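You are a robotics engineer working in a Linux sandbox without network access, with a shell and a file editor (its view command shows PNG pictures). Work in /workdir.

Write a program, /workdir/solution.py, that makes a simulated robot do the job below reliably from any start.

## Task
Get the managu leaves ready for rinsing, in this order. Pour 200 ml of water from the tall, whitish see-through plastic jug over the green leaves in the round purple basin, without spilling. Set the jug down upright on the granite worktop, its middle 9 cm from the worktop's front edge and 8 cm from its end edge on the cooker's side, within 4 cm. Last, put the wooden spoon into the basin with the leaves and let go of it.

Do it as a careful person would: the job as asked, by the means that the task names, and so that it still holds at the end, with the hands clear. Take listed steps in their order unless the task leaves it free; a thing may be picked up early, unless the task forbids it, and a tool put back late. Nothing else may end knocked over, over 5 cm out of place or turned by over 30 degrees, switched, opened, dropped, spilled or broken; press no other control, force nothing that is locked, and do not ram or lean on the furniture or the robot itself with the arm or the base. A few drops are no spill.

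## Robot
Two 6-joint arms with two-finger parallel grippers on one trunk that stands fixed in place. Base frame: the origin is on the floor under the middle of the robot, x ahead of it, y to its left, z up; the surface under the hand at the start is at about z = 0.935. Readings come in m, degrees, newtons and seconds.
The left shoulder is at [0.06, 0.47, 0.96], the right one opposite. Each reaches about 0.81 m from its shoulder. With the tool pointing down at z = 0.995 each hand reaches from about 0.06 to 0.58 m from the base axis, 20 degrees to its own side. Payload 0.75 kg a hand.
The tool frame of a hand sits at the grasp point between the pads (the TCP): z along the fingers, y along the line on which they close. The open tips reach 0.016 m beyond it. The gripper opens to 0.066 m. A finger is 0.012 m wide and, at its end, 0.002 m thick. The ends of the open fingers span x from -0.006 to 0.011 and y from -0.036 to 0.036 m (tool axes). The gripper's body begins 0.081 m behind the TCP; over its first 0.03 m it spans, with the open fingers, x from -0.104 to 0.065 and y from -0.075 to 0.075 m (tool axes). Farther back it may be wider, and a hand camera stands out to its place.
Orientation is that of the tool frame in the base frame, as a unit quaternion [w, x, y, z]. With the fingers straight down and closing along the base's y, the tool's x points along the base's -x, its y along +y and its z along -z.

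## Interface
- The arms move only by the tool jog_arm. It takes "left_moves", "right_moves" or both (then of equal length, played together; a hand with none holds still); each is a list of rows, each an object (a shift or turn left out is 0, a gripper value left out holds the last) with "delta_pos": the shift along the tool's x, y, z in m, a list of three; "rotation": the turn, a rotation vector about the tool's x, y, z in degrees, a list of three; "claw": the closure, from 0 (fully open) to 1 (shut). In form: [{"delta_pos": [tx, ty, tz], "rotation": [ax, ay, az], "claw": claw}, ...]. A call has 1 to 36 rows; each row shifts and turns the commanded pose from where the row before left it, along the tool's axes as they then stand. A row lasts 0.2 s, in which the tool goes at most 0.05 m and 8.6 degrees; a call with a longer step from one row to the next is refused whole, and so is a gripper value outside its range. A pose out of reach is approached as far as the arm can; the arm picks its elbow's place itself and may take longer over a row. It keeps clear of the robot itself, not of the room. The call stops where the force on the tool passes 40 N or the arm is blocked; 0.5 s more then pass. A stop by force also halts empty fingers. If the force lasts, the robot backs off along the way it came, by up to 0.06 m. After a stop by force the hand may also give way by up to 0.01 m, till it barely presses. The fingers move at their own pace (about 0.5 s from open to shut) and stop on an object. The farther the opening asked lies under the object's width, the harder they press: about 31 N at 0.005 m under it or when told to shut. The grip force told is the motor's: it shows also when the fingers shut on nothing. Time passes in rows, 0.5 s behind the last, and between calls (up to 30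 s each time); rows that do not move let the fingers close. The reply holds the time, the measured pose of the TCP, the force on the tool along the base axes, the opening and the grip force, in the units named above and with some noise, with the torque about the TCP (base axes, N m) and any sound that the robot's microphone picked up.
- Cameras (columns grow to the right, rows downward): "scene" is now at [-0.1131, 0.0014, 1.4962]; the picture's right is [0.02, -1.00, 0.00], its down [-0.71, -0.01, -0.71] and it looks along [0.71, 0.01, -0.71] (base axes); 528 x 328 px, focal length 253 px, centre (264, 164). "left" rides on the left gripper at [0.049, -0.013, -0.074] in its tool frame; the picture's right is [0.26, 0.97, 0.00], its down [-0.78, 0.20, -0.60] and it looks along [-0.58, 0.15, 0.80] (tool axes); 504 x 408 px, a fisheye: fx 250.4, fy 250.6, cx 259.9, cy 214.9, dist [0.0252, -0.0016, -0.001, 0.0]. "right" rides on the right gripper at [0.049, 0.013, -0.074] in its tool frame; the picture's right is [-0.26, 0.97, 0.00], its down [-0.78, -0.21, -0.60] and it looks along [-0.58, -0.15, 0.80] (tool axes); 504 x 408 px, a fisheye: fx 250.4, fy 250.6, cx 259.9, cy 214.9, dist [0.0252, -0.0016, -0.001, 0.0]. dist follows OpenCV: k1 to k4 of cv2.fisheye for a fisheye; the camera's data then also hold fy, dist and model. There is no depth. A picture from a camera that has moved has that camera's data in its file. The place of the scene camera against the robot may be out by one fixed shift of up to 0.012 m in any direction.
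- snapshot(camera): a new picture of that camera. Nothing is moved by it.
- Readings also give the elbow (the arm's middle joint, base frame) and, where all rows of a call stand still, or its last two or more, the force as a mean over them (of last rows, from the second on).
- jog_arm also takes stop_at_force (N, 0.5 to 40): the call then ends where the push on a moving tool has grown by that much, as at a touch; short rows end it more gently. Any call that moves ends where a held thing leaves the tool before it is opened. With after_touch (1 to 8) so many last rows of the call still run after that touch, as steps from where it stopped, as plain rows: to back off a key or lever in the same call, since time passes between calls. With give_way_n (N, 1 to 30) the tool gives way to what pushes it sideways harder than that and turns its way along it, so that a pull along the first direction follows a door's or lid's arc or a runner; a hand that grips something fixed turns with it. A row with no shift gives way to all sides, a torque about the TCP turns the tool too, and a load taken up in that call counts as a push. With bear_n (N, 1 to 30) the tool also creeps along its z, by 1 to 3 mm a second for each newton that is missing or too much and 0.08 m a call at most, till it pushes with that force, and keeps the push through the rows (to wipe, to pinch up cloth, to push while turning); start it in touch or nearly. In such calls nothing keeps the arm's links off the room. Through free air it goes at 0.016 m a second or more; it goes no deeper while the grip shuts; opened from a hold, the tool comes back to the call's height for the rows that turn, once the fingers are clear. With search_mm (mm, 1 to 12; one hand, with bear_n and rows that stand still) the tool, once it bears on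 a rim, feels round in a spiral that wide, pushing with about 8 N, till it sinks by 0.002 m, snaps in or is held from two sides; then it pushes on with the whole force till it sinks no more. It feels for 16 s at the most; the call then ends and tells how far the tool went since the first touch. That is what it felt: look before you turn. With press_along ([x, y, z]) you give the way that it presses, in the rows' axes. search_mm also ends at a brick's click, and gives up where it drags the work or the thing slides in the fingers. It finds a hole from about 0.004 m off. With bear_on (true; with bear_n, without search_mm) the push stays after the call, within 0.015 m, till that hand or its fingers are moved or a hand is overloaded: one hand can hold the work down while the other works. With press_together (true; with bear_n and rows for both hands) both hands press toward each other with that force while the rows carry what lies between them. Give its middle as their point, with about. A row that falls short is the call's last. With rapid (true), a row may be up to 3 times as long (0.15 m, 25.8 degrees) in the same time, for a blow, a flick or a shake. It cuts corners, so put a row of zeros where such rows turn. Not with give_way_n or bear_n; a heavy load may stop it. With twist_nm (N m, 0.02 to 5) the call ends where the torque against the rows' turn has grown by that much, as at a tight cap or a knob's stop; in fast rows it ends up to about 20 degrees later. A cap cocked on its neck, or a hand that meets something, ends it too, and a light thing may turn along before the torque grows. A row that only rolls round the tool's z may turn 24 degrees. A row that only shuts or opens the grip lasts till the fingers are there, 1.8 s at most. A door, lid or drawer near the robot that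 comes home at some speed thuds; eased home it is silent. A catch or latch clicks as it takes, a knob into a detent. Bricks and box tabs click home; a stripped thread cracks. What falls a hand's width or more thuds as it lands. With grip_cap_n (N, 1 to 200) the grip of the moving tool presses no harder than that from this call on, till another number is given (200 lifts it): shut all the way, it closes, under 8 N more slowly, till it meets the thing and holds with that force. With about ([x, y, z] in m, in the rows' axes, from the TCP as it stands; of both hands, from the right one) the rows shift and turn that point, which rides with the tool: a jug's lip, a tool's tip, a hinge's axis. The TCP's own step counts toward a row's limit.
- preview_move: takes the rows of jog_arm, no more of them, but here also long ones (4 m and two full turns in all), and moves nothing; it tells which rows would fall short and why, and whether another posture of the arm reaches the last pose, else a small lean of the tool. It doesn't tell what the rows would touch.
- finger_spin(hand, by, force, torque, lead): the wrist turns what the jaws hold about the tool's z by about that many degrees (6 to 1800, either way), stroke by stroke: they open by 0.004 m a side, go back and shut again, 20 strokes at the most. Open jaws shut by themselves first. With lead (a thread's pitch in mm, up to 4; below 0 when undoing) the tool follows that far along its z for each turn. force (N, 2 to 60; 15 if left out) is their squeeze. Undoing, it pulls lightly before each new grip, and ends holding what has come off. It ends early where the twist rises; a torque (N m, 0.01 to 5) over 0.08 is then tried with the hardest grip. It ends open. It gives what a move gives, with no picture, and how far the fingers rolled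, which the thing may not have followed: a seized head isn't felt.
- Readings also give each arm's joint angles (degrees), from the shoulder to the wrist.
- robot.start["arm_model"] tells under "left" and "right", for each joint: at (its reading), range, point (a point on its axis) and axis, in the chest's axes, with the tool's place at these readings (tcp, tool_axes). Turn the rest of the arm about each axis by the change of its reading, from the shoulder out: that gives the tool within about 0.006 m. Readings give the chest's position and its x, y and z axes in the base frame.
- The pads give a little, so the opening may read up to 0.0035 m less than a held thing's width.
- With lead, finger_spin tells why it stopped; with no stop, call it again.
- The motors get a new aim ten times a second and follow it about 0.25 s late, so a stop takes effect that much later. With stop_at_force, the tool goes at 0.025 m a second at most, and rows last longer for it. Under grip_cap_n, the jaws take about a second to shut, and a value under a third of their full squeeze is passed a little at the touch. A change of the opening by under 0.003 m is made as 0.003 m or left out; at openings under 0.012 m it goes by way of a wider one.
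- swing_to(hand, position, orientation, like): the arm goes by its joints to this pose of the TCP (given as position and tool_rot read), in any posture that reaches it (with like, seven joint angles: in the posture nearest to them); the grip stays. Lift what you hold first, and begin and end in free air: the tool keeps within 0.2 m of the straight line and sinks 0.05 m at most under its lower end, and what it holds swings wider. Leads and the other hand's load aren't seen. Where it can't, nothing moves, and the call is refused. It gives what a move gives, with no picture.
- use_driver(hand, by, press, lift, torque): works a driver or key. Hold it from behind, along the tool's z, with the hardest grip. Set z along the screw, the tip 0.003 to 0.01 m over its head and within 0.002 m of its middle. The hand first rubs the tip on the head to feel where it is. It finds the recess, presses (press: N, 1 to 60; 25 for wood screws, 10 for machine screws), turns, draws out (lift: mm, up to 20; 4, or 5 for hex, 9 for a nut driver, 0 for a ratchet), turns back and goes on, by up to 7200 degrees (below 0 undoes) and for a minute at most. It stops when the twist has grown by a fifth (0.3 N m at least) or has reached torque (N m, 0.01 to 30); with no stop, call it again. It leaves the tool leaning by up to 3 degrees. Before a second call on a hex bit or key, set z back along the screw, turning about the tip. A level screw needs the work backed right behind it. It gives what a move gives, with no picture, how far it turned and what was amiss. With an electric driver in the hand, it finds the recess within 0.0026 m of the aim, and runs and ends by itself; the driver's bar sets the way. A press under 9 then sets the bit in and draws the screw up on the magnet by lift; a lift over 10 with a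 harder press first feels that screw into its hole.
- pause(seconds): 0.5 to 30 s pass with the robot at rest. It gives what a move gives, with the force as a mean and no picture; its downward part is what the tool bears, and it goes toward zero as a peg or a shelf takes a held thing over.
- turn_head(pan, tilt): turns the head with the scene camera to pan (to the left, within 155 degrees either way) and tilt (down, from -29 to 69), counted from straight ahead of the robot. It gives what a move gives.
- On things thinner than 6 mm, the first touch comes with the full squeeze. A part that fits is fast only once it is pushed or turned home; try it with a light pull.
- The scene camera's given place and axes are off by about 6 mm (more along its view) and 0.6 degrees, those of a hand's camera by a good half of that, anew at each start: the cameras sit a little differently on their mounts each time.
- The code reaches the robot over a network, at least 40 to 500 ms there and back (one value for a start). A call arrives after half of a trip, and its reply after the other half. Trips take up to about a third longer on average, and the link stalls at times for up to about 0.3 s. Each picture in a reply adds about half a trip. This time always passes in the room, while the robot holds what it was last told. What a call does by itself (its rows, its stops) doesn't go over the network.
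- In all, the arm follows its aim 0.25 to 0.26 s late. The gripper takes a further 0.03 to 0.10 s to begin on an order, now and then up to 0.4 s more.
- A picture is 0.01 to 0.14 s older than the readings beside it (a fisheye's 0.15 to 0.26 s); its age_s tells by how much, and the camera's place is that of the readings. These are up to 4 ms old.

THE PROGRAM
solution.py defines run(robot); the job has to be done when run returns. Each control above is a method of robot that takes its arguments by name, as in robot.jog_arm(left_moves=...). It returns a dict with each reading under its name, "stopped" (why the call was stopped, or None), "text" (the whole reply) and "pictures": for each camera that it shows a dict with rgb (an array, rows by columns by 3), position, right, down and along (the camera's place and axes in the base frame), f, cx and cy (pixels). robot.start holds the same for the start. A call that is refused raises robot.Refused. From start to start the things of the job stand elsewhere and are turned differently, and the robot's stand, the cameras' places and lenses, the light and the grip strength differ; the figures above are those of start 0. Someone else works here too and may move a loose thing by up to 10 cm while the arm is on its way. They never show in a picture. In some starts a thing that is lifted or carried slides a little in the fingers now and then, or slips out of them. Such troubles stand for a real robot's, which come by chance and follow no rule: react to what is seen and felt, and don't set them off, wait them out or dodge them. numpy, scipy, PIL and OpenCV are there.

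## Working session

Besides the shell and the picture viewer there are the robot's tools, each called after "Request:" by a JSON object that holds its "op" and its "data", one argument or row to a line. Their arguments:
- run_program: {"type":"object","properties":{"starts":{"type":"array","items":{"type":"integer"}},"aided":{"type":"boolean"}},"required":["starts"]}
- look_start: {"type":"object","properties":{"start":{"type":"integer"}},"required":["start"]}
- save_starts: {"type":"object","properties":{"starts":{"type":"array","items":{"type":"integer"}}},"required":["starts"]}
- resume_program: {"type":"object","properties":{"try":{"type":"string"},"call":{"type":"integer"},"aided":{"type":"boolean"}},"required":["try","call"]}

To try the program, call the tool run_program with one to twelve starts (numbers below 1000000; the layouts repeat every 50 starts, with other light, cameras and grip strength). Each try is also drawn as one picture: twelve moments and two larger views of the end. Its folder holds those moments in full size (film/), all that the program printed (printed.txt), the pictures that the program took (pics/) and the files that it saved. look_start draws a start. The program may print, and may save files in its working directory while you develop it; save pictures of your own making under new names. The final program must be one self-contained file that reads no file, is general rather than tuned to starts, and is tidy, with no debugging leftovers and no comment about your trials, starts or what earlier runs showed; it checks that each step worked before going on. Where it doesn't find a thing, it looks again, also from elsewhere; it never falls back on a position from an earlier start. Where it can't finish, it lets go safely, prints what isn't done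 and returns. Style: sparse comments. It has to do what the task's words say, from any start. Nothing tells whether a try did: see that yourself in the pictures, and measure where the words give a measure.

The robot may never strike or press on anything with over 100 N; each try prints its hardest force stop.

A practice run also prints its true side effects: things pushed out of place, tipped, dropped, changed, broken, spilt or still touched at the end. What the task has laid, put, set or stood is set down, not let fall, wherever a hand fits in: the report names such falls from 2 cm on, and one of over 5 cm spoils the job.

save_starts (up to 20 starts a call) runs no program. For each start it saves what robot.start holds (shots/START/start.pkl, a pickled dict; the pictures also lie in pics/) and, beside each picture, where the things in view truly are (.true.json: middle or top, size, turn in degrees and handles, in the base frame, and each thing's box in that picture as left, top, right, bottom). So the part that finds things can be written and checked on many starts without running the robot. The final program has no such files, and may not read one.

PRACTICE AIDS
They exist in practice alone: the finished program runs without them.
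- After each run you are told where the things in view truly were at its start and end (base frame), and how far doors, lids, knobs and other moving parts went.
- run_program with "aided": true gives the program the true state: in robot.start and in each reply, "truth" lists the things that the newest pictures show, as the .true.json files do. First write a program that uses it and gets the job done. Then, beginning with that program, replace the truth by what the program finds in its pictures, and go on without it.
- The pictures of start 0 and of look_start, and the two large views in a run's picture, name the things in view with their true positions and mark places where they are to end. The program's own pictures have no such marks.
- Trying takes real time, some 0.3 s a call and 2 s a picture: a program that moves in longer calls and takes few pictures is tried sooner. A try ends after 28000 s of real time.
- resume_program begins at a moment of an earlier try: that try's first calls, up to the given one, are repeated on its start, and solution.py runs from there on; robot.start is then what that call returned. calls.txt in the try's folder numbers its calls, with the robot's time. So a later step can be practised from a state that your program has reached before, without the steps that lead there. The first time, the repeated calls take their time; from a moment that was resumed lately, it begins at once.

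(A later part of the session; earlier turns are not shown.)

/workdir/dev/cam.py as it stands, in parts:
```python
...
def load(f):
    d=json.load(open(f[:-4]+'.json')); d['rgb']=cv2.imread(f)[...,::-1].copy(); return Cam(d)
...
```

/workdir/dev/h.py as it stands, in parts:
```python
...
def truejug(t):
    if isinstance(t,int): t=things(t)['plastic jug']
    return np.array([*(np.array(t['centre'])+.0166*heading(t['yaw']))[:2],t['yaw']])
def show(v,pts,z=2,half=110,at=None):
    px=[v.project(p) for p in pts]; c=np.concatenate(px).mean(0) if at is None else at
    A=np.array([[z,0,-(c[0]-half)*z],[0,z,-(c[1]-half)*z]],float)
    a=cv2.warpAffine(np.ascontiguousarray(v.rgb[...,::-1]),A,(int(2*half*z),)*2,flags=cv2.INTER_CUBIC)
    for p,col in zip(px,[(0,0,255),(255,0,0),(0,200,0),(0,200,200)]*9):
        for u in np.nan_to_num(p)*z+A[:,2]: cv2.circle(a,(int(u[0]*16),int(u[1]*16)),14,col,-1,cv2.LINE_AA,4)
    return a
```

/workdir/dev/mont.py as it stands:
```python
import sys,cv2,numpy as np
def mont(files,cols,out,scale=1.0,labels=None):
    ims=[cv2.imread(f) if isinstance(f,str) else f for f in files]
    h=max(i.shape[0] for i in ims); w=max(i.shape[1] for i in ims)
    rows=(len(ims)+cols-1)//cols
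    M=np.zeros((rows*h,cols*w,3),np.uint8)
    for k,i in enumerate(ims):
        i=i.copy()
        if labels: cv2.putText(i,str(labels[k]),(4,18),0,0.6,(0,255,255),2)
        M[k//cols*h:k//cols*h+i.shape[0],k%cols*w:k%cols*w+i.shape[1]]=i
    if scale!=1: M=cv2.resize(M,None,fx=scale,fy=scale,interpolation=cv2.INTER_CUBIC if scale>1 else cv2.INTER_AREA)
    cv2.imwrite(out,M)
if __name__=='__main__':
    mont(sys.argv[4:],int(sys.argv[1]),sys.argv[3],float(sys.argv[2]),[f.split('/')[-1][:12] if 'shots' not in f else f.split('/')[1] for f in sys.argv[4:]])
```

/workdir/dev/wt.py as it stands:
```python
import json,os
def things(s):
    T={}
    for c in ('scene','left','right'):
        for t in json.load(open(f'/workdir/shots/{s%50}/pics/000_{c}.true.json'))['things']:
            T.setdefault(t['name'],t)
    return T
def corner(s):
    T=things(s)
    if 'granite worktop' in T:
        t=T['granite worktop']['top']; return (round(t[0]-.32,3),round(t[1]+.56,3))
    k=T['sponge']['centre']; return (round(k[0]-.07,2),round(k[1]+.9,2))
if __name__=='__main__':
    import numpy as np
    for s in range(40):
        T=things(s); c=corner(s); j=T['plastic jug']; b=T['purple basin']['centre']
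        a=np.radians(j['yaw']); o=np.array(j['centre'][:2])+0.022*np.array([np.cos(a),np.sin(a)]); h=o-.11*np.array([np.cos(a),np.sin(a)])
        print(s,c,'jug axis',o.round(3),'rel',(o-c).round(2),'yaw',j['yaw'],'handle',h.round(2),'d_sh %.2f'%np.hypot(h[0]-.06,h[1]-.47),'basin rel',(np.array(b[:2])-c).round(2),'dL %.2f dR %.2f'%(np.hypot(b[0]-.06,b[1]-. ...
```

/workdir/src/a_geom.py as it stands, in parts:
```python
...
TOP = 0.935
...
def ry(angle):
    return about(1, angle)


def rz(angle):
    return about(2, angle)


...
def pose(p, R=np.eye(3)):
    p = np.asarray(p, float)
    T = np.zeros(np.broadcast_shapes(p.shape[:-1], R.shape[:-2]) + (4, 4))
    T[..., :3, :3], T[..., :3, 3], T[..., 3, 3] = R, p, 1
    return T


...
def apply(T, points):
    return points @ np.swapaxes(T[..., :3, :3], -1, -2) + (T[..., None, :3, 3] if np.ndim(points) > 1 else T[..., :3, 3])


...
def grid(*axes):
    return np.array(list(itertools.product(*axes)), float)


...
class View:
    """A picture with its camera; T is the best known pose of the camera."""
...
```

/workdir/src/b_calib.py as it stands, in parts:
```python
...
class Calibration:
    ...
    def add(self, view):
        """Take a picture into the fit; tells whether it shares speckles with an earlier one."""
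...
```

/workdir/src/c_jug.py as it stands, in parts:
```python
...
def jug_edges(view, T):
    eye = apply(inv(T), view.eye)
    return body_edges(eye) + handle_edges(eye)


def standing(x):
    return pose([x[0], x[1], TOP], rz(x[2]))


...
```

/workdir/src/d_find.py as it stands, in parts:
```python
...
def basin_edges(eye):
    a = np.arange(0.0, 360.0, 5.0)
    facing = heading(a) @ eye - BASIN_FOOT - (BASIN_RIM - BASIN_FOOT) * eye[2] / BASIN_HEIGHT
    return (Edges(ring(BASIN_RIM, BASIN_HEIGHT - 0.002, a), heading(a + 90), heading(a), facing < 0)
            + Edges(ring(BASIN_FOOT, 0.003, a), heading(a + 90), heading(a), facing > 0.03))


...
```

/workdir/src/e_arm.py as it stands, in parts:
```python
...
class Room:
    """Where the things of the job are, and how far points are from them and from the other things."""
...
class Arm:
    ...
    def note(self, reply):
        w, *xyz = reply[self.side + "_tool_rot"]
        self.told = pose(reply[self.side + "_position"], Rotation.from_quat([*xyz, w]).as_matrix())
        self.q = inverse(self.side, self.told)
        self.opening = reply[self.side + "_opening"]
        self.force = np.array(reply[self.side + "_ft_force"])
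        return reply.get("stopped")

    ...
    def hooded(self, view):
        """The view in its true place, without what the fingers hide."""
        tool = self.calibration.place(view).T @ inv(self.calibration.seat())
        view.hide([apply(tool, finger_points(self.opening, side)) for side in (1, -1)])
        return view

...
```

View /workdir/dev/a.png

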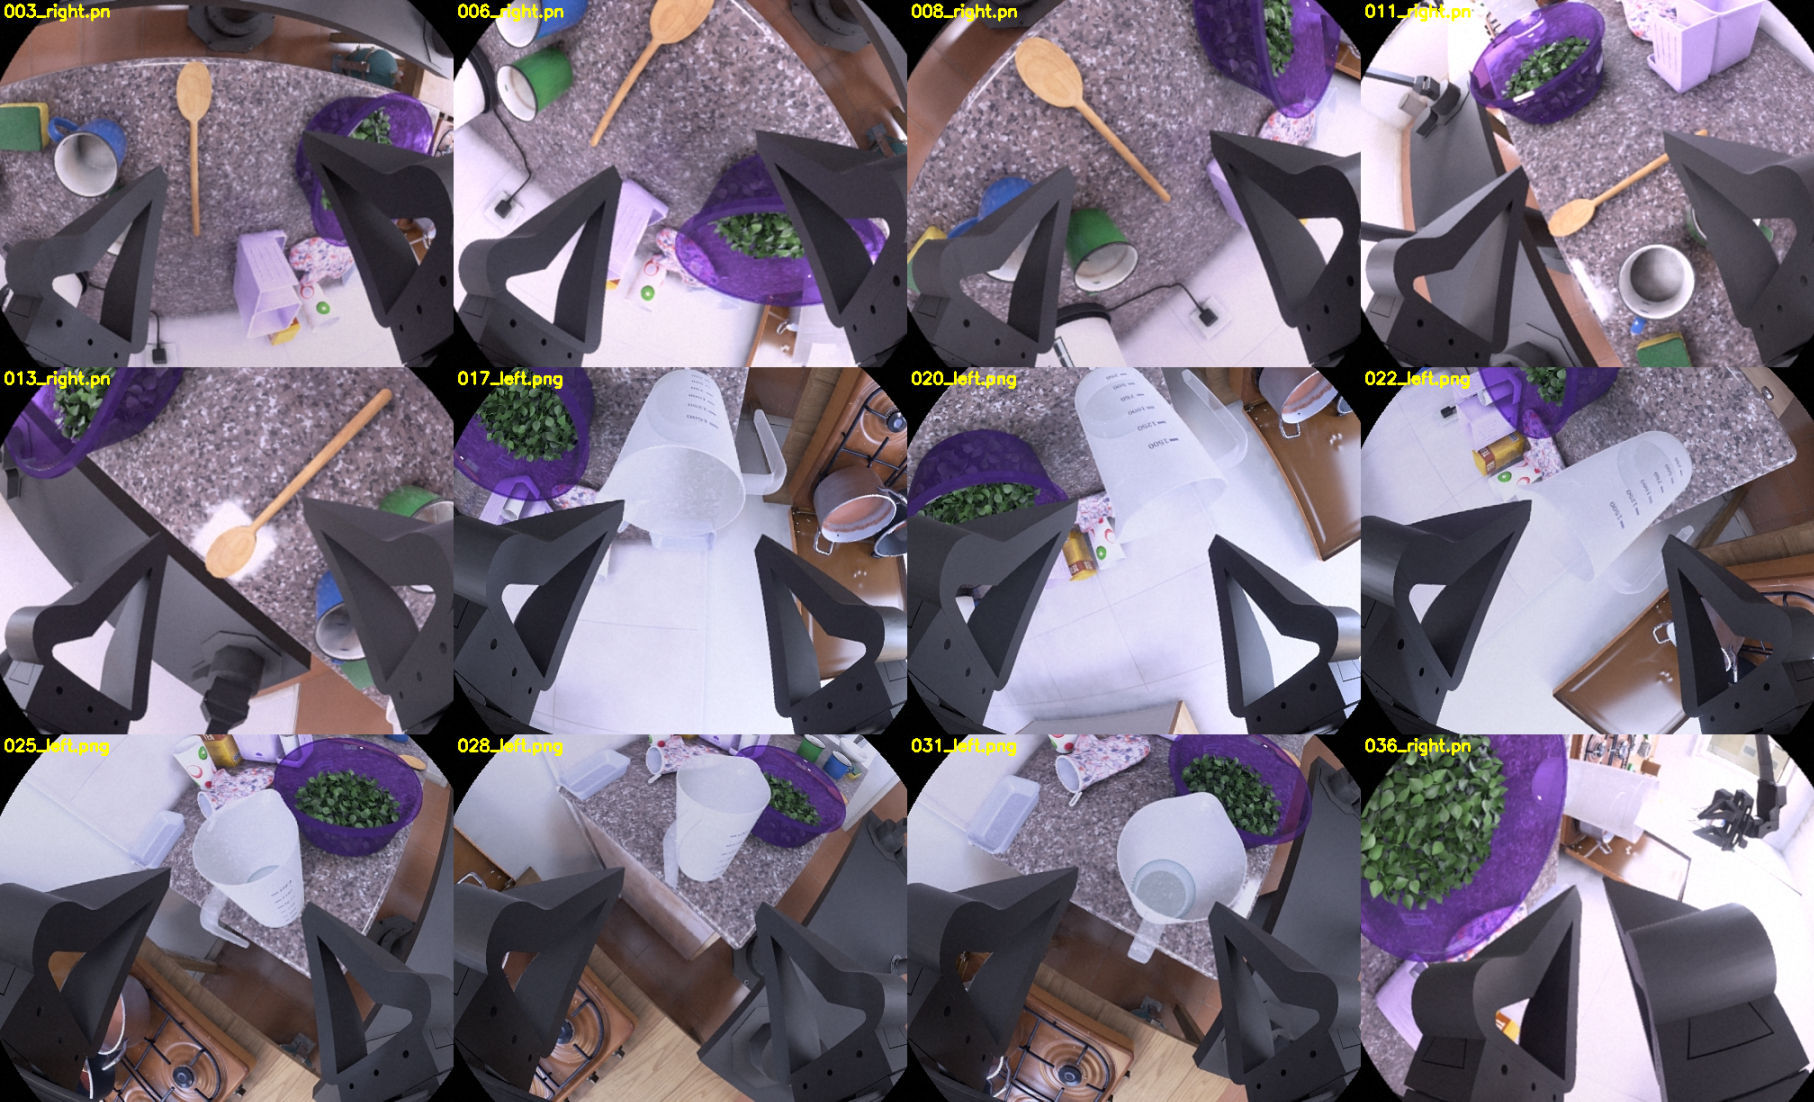

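```bash
cd /workdir; cat >> dev/h.py <<'E'
def log(run): return pickle.load(open(f'/workdir/runs/{run}/log.pkl','rb'))
class Fake: pass
def rebuild(run,upto=10**9,calibrating=None):
    """arms and views from a log; calibrating: set of call numbers, default first 5 right and 6 left"""
    L=log(run); r=Fake(); r.start=L[0][2]; room=Room(); A={s:Arm(r,s,room) for s in ('left','right')}; V={}; n={'left':0,'right':0}
    for i,(name,kw,d) in enumerate(L[:upto+1]):
        if name in('jog_arm','pause'):
            for a in A.values(): a.note(d)
        if name=='snapshot':
            c=kw['camera']; v=View(d['pictures'][c]); v.truth={t['name']:t for t in d.get('truth',[])}; v.cam=c; v.tools={s:a.q for s,a in A.items()}
            if c!='scene':
                A[c].hooded(v); n[c]+=1
                if (i in calibrating if calibrating else n[c]<=(5 if c=='right' else 6)): A[c].calibration.add(v)
            V[i]=v
    return A,V,L
def jugpose(t):
    return pose(t['centre'],rz(t['yaw'])@ry(t['tilt']))@pose([.0166,0,-.106])
E
cat > dev/t.py <<'E'
exec(open('/workdir/dev/h.py').read())
A,V,L=rebuild('011_start0')
for s,a in A.items():
    c=a.calibration; print(s,[(m[0],m[1],len(m[2][0])) for m in c.matches]); print(np.array(c.joints).round(0)); print((np.array(c.play)*[1e3,1e3,1e3,1,1,1]).round(2))
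v=V[28]; print(v.eye,A['right'].q)
T=standing(truejug(0)); b=np.array([.44,.039,TOP])
im=[show(v,[apply(T,jug_edges(v,T).points),b+basin_edges(v.eye-b).points],z=2,half=200,at=[200,150])]
for i in (3,9):
    if i in V:
        v=V[i]; im.append(show(v,[b+basin_edges(v.eye-b).points,grid(np.linspace(.3,.6,11),[-.25],[.941]),grid([.29],np.linspace(-.6,.4,50),[TOP])],z=1.6,half=250,at=[252,204]))
print(list(V)); mont(im,3,'dev/a.png',.8)
E
python3 dev/t.py
```

```text
Traceback (most recent call last):
  File "/workdir/dev/t.py", line 2, in <module>
    A,V,L=rebuild('011_start0')
          ~~~~~~~^^^^^^^^^^^^^^
  File "<string>", line 27, in rebuild
  File "<string>", line 23, in log
FileNotFoundError: [Errno 2] No such file or directory: '/workdir/runs/011_start0/log.pkl'
```

```bash
cd /workdir; ls; wc -l src/*.py dev/*.py; cat dev/build.sh; cat dev/rec.py dev/hooks.py dev/h.py dev/replay.py
```

```text
__pycache__
dev
pics
runs
shots
solution.py
src
start0
   242 src/a_geom.py
   111 src/b_calib.py
   280 src/c_jug.py
   144 src/d_find.py
   234 src/e_arm.py
   152 src/f_plan.py
   342 src/g_job.py
    40 dev/cam.py
    19 dev/e1.py
    15 dev/e2.py
    18 dev/e3.py
    32 dev/e4.py
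    48 dev/e5.py
    52 dev/e6.py
     6 dev/enh.py
    20 dev/feas.py
    76 dev/gmap.py
    39 dev/h.py
    14 dev/hooks.py
   122 dev/lib0.py
    14 dev/mont.py
    46 dev/rec.py
    18 dev/replay.py
    22 dev/sp.py
    12 dev/summ.py
    11 dev/t.py
    16 dev/t2.py
    18 dev/wt.py
  2163 total
#!/bin/bash
cd /workdir; cat src/[a-y]_*.py > solution.py
if [ "$1" != final ]; then python3 - "$@" <<'P'
import sys
h=open('dev/hooks.py').read()+''.join(open(f).read() for f in sys.argv[1:])
open('solution.py','a').write('\nHOOKS='+repr(h)+'\n'+open('dev/rec.py').read())
P
fi
python3 -m py_compile solution.py && wc -l solution.py


# ======== dev only
import pickle, time, traceback
np.set_printoptions(precision=3, suppress=True, linewidth=200)
class Rec:
    def __init__(s, robot):
        s.r=robot; s.start=robot.start; s.Refused=robot.Refused; s.log=[('start',{},robot.start)]; s.clock=0; s.truth={}; s.see(robot.start)
    def see(s,d):
        s.clock=d.get('clock',s.clock)
        for t in d.get('truth',[]) or []: s.truth[t['name']]=t
        if d.get('stopped'): say('STOPPED',d['stopped'])
        for k in d:
            if 'sound' in k or 'hear' in k or 'out of reach' in k: say('NOTE',k,d[k])
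    def __getattr__(s,name):
        def f(**kw):
            d=getattr(s.r,name)(**kw); s.log.append((name,kw,d)); s.see(d); return d
        return f
REC=None
def say(*a):
    print('[%d %.0f]'%(len(REC.log)-1,REC.clock) if REC else '',*[('%.3f'%x if isinstance(x,float) else x) for x in a],flush=True)
def jp(T):
    return None if T is None else '(%.4f %.4f %.4f y%.1f t%.1f)'%(*T[:3,3],azimuth(T[:3,0]) if T[2,2]>.7 else azimuth(T[:3,2]),tilt_of(T))
def tj():
    t=REC.truth.get('plastic jug')
    if not t: return ''
    if t['tilt']<10: return 'true(%.3f %.3f %.3f y%d t%d)'%(*(np.array(t['centre'])+.0166*heading(t['yaw']))[:2],t['foot_top_z'][0],t['yaw'],t['tilt'])
    return 'true(y%d t%d)'%(t['yaw'],t['tilt'])
def hook(name,show,cls=None):
    f=getattr(cls,name) if cls else globals()[name]
    def g(*a,**k):
        r=f(*a,**k)
        m=show(r,*a)
        if m is not None: say(name,m)
        return r
    setattr(cls,name,g) if cls else globals().__setitem__(name,g)
exec(HOOKS)
_run=run
def run(robot):
    global REC
    REC=Rec(robot); t0=time.process_time()
    try: _run(REC)
    except Exception: traceback.print_exc(limit=-4); print(traceback.format_exc().splitlines()[-1])
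    finally:
        say('end cpu',time.process_time()-t0)
        if not hasattr(robot,'replay'): pickle.dump(REC.log,open('log.pkl','wb'))
hook('find_jug',lambda r,*a:f'{jp(r[0])} n{r[1]} {tj()}')
hook('find_corner',lambda r,*a:f'{r}')
hook('find_basin',lambda r,*a:f"{r} true {REC.truth.get('purple basin',{}).get('centre')}")
hook('find_spoon',lambda r,*a:f"{jp(r)} true {[REC.truth.get('wooden spoon',{}).get(k) for k in ('centre','yaw')]}")
hook('fit_standing',lambda r,*a:f'{jp(r[0])} {np.round(r[1],2)}')
hook('find_held',lambda r,v,T:f'{jp(r)} expected {jp(T)} {tj()}' if r is None or r[2,2]>.8 else None)
hook('read_tilted_water',lambda r,*a:f'V {r[1]:.1f} cap {capacity(r[0]):.1f} {jp(r[0])} {np.round(r[2],2)} {r[3][6:8]} {tj()}')
hook('plan_turn',lambda r,*a:f'{r[0]:.2f} {jp(r[2][-1]) if r[0] else None}')
hook('plan_carry',lambda r,*a:f'{r[0]:.2f} {jp(r[1][-1])}')
hook('plan_spoon',lambda r,*a:f'{r[0]:.2f} {None if r[1] is None else r[1][:3,2:].T.ravel()} {jp(r[2])}')
hook('spoon_offset',lambda r,*a:f'{r}')
hook('calibrate',lambda r,j:f'L {j.left.calibration.x} R {j.right.calibration.x}',Job)
hook('grip',lambda r,a,o:f'{a.side} {a.opening}' if o==0 else None,Arm)
hook('pour',lambda r,j:f'full {j.full} remaining {j.remaining}',Job)
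import glob,pickle,sys,json,time
sys.path.insert(0,'/workdir/dev')
exec(''.join(open(f).read() for f in sorted(glob.glob('/workdir/src/[a-y]_*.py'))))
from mont import mont
from wt import things,corner
np.set_printoptions(precision=4,suppress=True,linewidth=170)
def start(s): return pickle.load(open(f'/workdir/shots/{s}/start.pkl','rb'))
def tool_of(d,side):
    q=d[side+'_tool_rot']; return pose(d[side+'_position'],Rotation.from_quat([*q[1:],q[0]]).as_matrix())
def calib(d,side): return Calibration(side,tool_of(d,side),View(d['pictures'][side]).told)
def loadview(f):
    d=json.load(open(f[:-4]+'.json')); d['rgb']=cv2.imread(f)[...,::-1].copy(); return View(d)
def truejug(t):
    if isinstance(t,int): t=things(t)['plastic jug']
    return np.array([*(np.array(t['centre'])+.0166*heading(t['yaw']))[:2],t['yaw']])
def show(v,pts,z=2,half=110,at=None):
    px=[v.project(p) for p in pts]; c=np.concatenate(px).mean(0) if at is None else at
    A=np.array([[z,0,-(c[0]-half)*z],[0,z,-(c[1]-half)*z]],float)
    a=cv2.warpAffine(np.ascontiguousarray(v.rgb[...,::-1]),A,(int(2*half*z),)*2,flags=cv2.INTER_CUBIC)
    for p,col in zip(px,[(0,0,255),(255,0,0),(0,200,0),(0,200,200)]*9):
        for u in np.nan_to_num(p)*z+A[:,2]: cv2.circle(a,(int(u[0]*16),int(u[1]*16)),14,col,-1,cv2.LINE_AA,4)
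    return a
def log(run): return pickle.load(open(f'/workdir/runs/{run}/log.pkl','rb'))
class Fake: pass
def rebuild(run,upto=10**9,calibrating=None):
    """arms and views from a log; calibrating: set of call numbers, default first 5 right and 6 left"""
    L=log(run); r=Fake(); r.start=L[0][2]; room=Room(); A={s:Arm(r,s,room) for s in ('left','right')}; V={}; n={'left':0,'right':0}
    for i,(name,kw,d) in enumerate(L[:upto+1]):
        if name in('jog_arm','pause'):
            for a in A.values(): a.note(d)
        if name=='snapshot':
            c=kw['camera']; v=View(d['pictures'][c]); v.truth={t['name']:t for t in d.get('truth',[])}; v.cam=c; v.tools={s:a.q for s,a in A.items()}
            if c!='scene':
                A[c].hooded(v); n[c]+=1
                if (i in calibrating if calibrating else n[c]<=(5 if c=='right' else 6)): A[c].calibration.add(v)
            V[i]=v
    return A,V,L
def jugpose(t):
    return pose(t['centre'],rz(t['yaw'])@ry(t['tilt']))@pose([.0166,0,-.106])
import sys,pickle
class Replay:
    replay=True
    class Refused(Exception): pass
    def __init__(s,f): s.log=pickle.load(open(f,'rb')); s.start=s.log[0][2]; s.i=0
    def __getattr__(s,name):
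        def f(**kw):
            if name=='snapshot':
                s.i+=1
                while s.log[s.i][0]!='snapshot': s.i+=1
                assert s.log[s.i][1]==kw,(s.i,s.log[s.i][:2],kw)
            elif s.i+1<len(s.log) and s.log[s.i+1][0]==name: s.i+=1
            else:
                return next(d for n,k,d in s.log[s.i::-1] if n!='snapshot')
            return s.log[s.i][2]
        return f
if __name__=='__main__':
    G={}; exec(compile(open('/workdir/solution.py').read(),'/workdir/solution.py','exec'),G); G['run'](Replay(f'/workdir/runs/{sys.argv[1]}/log.pkl'))
```

```bash
cd /workdir; cat src/a_geom.py src/b_calib.py
```

```text
"""Pour 200 ml of water over the leaves, set the jug down, put the spoon into the basin."""
import itertools

import cv2
import numpy as np
from scipy.ndimage import gaussian_filter1d, map_coordinates
from scipy.optimize import least_squares
from scipy.spatial.transform import Rotation

TOP = 0.935
UP = np.array([0.0, 0.0, 1.0])


class Trouble(Exception):
    """A step that did not work."""


# ---------------------------------------------------------------- geometry

def unit(v):
    v = np.asarray(v, float)
    return v / np.maximum(np.linalg.norm(v, axis=-1, keepdims=True), 1e-12)


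def rot(vec):
    return Rotation.from_rotvec(np.array(vec, float), degrees=True).as_matrix()


def rotvec(R):
    return Rotation.from_matrix(R).as_rotvec(degrees=True)


def about(axis, angle):
    a = np.radians(angle)
    i, j = (axis + 1) % 3, (axis + 2) % 3
    R = np.zeros(np.shape(a) + (3, 3))
    R[..., axis, axis] = 1
    R[..., i, i] = R[..., j, j] = np.cos(a)
    R[..., j, i] = np.sin(a)
    R[..., i, j] = -np.sin(a)
    return R


def rx(angle):
    return about(0, angle)


def ry(angle):
    return about(1, angle)


def rz(angle):
    return about(2, angle)


def heading(angle):
    return rz(angle)[..., 0]


def azimuth(v):
    return np.degrees(np.arctan2(v[..., 1], v[..., 0]))


def wrap(angle):
    return (angle + 180.0) % 360.0 - 180.0


def frame(z, x):
    """Axes with this z, and their x as near as may be to this x."""
    z = unit(z)
    x = unit(x - z * np.sum(z * x, -1, keepdims=True))
    return np.stack([x, np.cross(z, x), np.broadcast_to(z, x.shape)], -1)


def pose(p, R=np.eye(3)):
    p = np.asarray(p, float)
    T = np.zeros(np.broadcast_shapes(p.shape[:-1], R.shape[:-2]) + (4, 4))
    T[..., :3, :3], T[..., :3, 3], T[..., 3, 3] = R, p, 1
    return T


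def inv(T):
    return np.linalg.inv(T)


def apply(T, points):
    return points @ np.swapaxes(T[..., :3, :3], -1, -2) + (T[..., None, :3, 3] if np.ndim(points) > 1 else T[..., :3, 3])


def shifted(T, by):
    return pose(by) @ T


def nudged(T, x):
    """T shifted by x[:3] and turned about its origin by x[3:], in base axes."""
    return pose(T[:3, 3] + x[:3], rot(x[3:6]) @ T[:3, :3])


def between(A, B, step=0.02, turn=4.0):
    """Poses on the straight way from A to B, A left out."""
    v = rotvec(B[:3, :3] @ A[:3, :3].T)
    d = B[:3, 3] - A[:3, 3]
    n = int(max(np.linalg.norm(d) / step, np.linalg.norm(v) / turn)) + 1
    t = np.arange(1, n + 1)[:, None] / n
    return pose(A[:3, 3] + t * d, rot(t * v) @ A[:3, :3])


def tilt_of(T):
    return np.degrees(np.arccos(np.clip(T[2, 2], -1, 1)))


def ring(radius, z, angles):
    return heading(angles) * np.reshape(radius, (-1, 1)) + UP * np.reshape(z, (-1, 1))


def grid(*axes):
    return np.array(list(itertools.product(*axes)), float)


# ---------------------------------------------------------------- arm kinematics

LOW = np.array([-175.0, -104, 2, -175, -105, -175])
HIGH = np.array([175.0, 70, 178, 175, 126, 175])
ELBOW_OFFSET, UPPER_ARM, FOREARM, HAND_LENGTH = 0.0596, 0.3, 0.3, 0.1997
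SIGN = {"left": -1, "right": 1}


def shoulder(side):
    return np.array([0.06, -0.47 * SIGN[side], 0.96])


def links(side, q):
    """Tool pose, elbow and wrist for joint angles q."""
    s = SIGN[side]
    base = rz(s * q[..., 0])
    elbow = shoulder(side) + base @ ry(q[..., 1]) @ [ELBOW_OFFSET, 0, UPPER_ARM]
    fore = base @ ry(q[..., 1] + q[..., 2])
    wrist = elbow + FOREARM * fore[..., 2]
    R = fore @ rz(s * q[..., 3]) @ ry(q[..., 4]) @ rz(s * q[..., 5])
    return pose(wrist + HAND_LENGTH * R[..., 2], R), elbow, wrist


def forward(side, q):
    return links(side, q)[0]


def inverse(side, T):
    """Joint angles with the elbow up and the wrist bent forward; NaN out of reach."""
    s = SIGN[side]
    w = T[..., :3, 3] - HAND_LENGTH * T[..., :3, 2] - shoulder(side)
    d, upper = np.linalg.norm(w, axis=-1), np.hypot(ELBOW_OFFSET, UPPER_ARM)
    with np.errstate(invalid="ignore"):
        bend = np.degrees(np.arccos((d * d - upper ** 2 - FOREARM ** 2) / (2 * upper * FOREARM)))
        lean = np.degrees(np.arccos(w[..., 2] / d) - np.arccos((d * d + upper ** 2 - FOREARM ** 2) / (2 * upper * d)))
    lift = lean - np.degrees(np.arctan2(ELBOW_OFFSET, UPPER_ARM))
    M = np.swapaxes(rz(azimuth(w)) @ ry(lean + bend), -1, -2) @ T[..., :3, :3]
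    return np.stack([s * azimuth(w), lift, lean + bend - lift, s * azimuth(M[..., 2]),
                     np.degrees(np.arccos(np.clip(M[..., 2, 2], -1, 1))),
                     s * np.degrees(np.arctan2(M[..., 2, 1], -M[..., 2, 0]))], -1)


def joint_margin(q):
    """Degrees left to the joints' ends, to a stretched elbow and to a straight wrist."""
    room = np.concatenate([q - LOW, HIGH - q, q[..., 4:5] - 8, q[..., 2:3] - 22, 160 - q[..., 2:3], q[..., 1:2] + 75], -1)
    return np.nan_to_num(room.min(-1), nan=-99.0)


# ---------------------------------------------------------------- pictures

class View:
    """A picture with its camera; T is the best known pose of the camera."""

    def __init__(self, data):
        self.rgb = np.ascontiguousarray(data["rgb"])
        self.told = pose(data["position"], frame(data["along"], np.array(data["right"], float)))
        self.T = self.told
        self.focal = np.array([data["f"], data.get("fy", data["f"])], float)
        self.centre = np.array([data["cx"], data["cy"]], float) - 0.5
        self.dist = data["dist"] if data.get("model") == "fisheye" else None
        self.soft = cv2.GaussianBlur(self.rgb.astype(np.float32), (0, 0), 0.7)
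        self.white = self.soft.min(-1)
        self.log = np.log(self.soft + 8)
        self.tint = 600 * (self.log[..., 1] - self.log[..., 0])
        self.purple = self.log @ np.float32([50, -100, 50])
        self.orange = self.log @ np.float32([100, 0, -100])
        self.seen = np.pad(np.ones(np.array(self.white.shape) - 6, np.uint8), 3)
        if self.dist is not None:
            rows, columns = np.indices(self.seen.shape)
            self.seen[np.hypot(columns - self.centre[0], rows - self.centre[1]) > 1.1 * self.focal[0]] = 0

    @property
    def eye(self):
        return self.T[:3, 3]

    def stretch(self, angle):
        a, k = angle * angle, self.dist
        return 1 + a * (k[0] + a * (k[1] + a * (k[2] + a * k[3])))

    def project(self, points):
        X = (points - self.eye) @ self.T[:3, :3]
        if self.dist is None:
            return X[..., :2] / np.maximum(X[..., 2:], 1e-3) * self.focal + self.centre
        angle = np.arctan2(np.hypot(X[..., :1], X[..., 1:2]), X[..., 2:])
        return unit(X[..., :2]) * angle * self.stretch(angle) * self.focal + self.centre

    def rays(self, pixels):
        """Directions in the camera's own axes."""
        xy = (pixels - self.centre) / self.focal
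        if self.dist is None:
            return unit(np.concatenate([xy, np.ones_like(xy[..., :1])], -1))
        angle = bent = np.linalg.norm(xy, axis=-1, keepdims=True)
        for _ in range(5):
            angle = bent / self.stretch(angle)
        return np.concatenate([unit(xy) * np.sin(angle), np.cos(angle)], -1)

    def hide(self, solids):
        """Leave out of the picture what lies behind these sets of points."""
        for points in solids:
            lines = np.linspace(0, 1, 5)[:, None, None, None] * (points[:, None] - points) + points
            hull = cv2.convexHull(np.round(self.project(lines.reshape(-1, 3))).astype(np.int32))
            cv2.fillConvexPoly(self.seen, hull, 0)
            cv2.polylines(self.seen, [hull], True, 0, 12)

    def inside(self, pixels):
        column, row = np.moveaxis(np.clip(np.nan_to_num(pixels), 0, np.array(self.seen.shape[::-1]) - 1).astype(int), -1, 0)
        return self.seen[row, column] > 0

    def sample(self, image, pixels):
        if image.ndim == 3:
            return np.stack([self.sample(image[..., k], pixels) for k in range(image.shape[2])], -1)
        return map_coordinates(image, [pixels[..., 1], pixels[..., 0]], order=1, mode="nearest")

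    def plan(self, xs, ys, z=TOP):
        """The picture laid onto a level plane, rows along x, and where that is seen."""
        X, Y = np.meshgrid(xs, ys, indexing="ij")
        px = self.project(np.dstack([X, Y, np.full_like(X, z)])).astype(np.float32)
        return cv2.remap(self.rgb, px[..., 0], px[..., 1], cv2.INTER_CUBIC), self.inside(px)


def on_plane(T, rays, z=TOP):
    d = rays @ T[:3, :3].T
    return T[:3, 3] + d * (z - T[2, 3]) / np.minimum(d[..., 2:], -1e-3)


# ---------------------------------------------------------------- calibration on the granite's speckles

def speckles(view):
    """Features of the worktop: their places in plan, their rays and their descriptors."""
    step = 0.001
    xs = np.arange(-0.35, 0.4, step) + view.eye[0]
    ys = np.arange(-0.4, 0.4, step) + view.eye[1]
    flat, seen = view.plan(xs, ys)
    far = np.hypot(xs[:, None] - view.eye[0], ys - view.eye[1])
    colour = cv2.blur(flat, (15, 15)).astype(float) + 1
    plain = (colour.min(-1) > 0.68 * colour.max(-1)) & (far < 2.6 * (view.eye[2] - TOP))
    mask = cv2.erode((seen & plain).astype(np.uint8), np.ones((7, 7), np.uint8))
    keys, descriptors = cv2.SIFT_create(1500, contrastThreshold=0.025).detectAndCompute(flat[..., 1].copy(), mask)
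    small = [i for i, k in enumerate(keys) if k.size < 12]
    if len(small) < 12:
        return None
    places = np.array([[xs[0] + keys[i].pt[1] * step, ys[0] + keys[i].pt[0] * step, TOP] for i in small])
    return places[:, :2], unit((places - view.eye) @ view.T[:3, :3]), descriptors[small]


def common_rays(a, b):
    if a is None or b is None:
        return None
    pairs = np.array([[m.queryIdx, m.trainIdx] for m, n in cv2.BFMatcher().knnMatch(a[2], b[2], k=2)
                      if m.distance < 0.8 * n.distance], int).reshape(-1, 2)
    pairs = pairs[np.linalg.norm(a[0][pairs[:, 0]] - b[0][pairs[:, 1]], axis=1) < 0.09]
    if len(pairs) < 15:
        return None
    _, good = cv2.findHomography(a[0][pairs[:, 0]], b[0][pairs[:, 1]], cv2.RANSAC, 0.0012)
    if good is None or good.sum() < 15:
        return None
    pairs = pairs[good.ravel() > 0]
    pairs = pairs[np.argsort(a[0][pairs[:, 0]].sum(1))][::1 + len(pairs) // 40]
    return a[1][pairs[:, 0]], b[1][pairs[:, 1]]


class Calibration:
    """Joint offsets, a shift and the camera's seat, fitted so that the hand's pictures of the worktop agree."""

    SPREAD = np.array([1.0, 0.5, 0.5, 3.5, 3.5, 4.0] + [0.004] * 3 + [0.004] * 3 + [0.4] * 3)
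    PLAY = np.array([0.0015] * 3 + [0.3] * 3)

    def __init__(self, side, home, camera):
        self.side = side
        self.home = inverse(side, home)
        self.mount = inv(home) @ camera
        self.x = np.zeros(15)
        self.views, self.joints, self.features, self.play, self.matches = [], [], [], [], []

    def shift(self, x):
        return x[6:9] + (forward(self.side, self.home) - forward(self.side, self.home + x[:6]))[:3, 3]

    def tool(self, q, x=None):
        """The true tool pose at the readings q."""
        x = self.x if x is None else x
        return shifted(forward(self.side, q + x[:6]), self.shift(x))

    def readings(self, T):
        """The joint readings at which the tool truly is at T."""
        return inverse(self.side, shifted(T, -self.shift(self.x))) - self.x[:6]

    def seat(self, x=None):
        return nudged(self.mount, (self.x if x is None else x)[9:])

    def cameras(self, x):
        T = self.tool(np.array(self.joints), x[:15]) @ self.seat(x[:15])
        play = x[15:].reshape(-1, 6)
        return pose(T[:, :3, 3] + play[:, :3], rot(play[:, 3:]) @ T[:, :3, :3])

    def place(self, view):
        view.T = self.tool(inverse(self.side, view.told @ inv(self.mount))) @ self.seat()
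        return view

    def add(self, view):
        """Take a picture into the fit; tells whether it shares speckles with an earlier one."""
        self.place(view)
        features = speckles(view)
        found = [(i, len(self.views), common_rays(other, features)) for i, other in enumerate(self.features)]
        found = sorted((m for m in found if m[2] is not None), key=lambda m: -len(m[2][0]))[:5]
        self.views.append(view)
        self.joints.append(inverse(self.side, view.told @ inv(self.mount)))
        self.features.append(features)
        self.play.append(np.zeros(6))
        self.matches += found
        if found:
            self.solve()
        return bool(found)

    def solve(self):
        first, second = (np.concatenate([[m[k]] * len(m[2][0]) for m in self.matches]) for k in (0, 1))
        rays_a, rays_b = (np.concatenate([m[2][k] for m in self.matches]) for k in (0, 1))
        spread = np.concatenate([self.SPREAD] + [self.PLAY] * len(self.views))

        def misfit(u):
            T = self.cameras(u * spread)
            d = np.einsum("nij,nj->ni", T[first, :3, :3], rays_a)
            spot = T[first, :3, 3] + d * (TOP - T[first, 2:3, 3]) / d[:, 2:]
            return (unit(spot - T[second, :3, 3]) - np.einsum("nij,nj->ni", T[second, :3, :3], rays_b)) / 0.002

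        u = np.concatenate([self.x] + self.play) / spread
        for tolerance in (30, 8, 3, 1.5, 1.5):
            r = misfit(u)
            weight = np.repeat(1 / (1 + (r ** 2).sum(1) / tolerance ** 2), 3)
            J = np.array([(misfit(u + 1e-3 * e) - r).ravel() / 1e-3 for e in np.eye(len(u))])
            u = u - np.linalg.solve((J * weight) @ J.T + np.eye(len(u)), (J * weight) @ r.ravel() + u)
        x = u * spread
        self.x, self.play = x[:15], list(x[15:].reshape(-1, 6))
        for view, T in zip(self.views, self.cameras(x)):
            view.T = T
```

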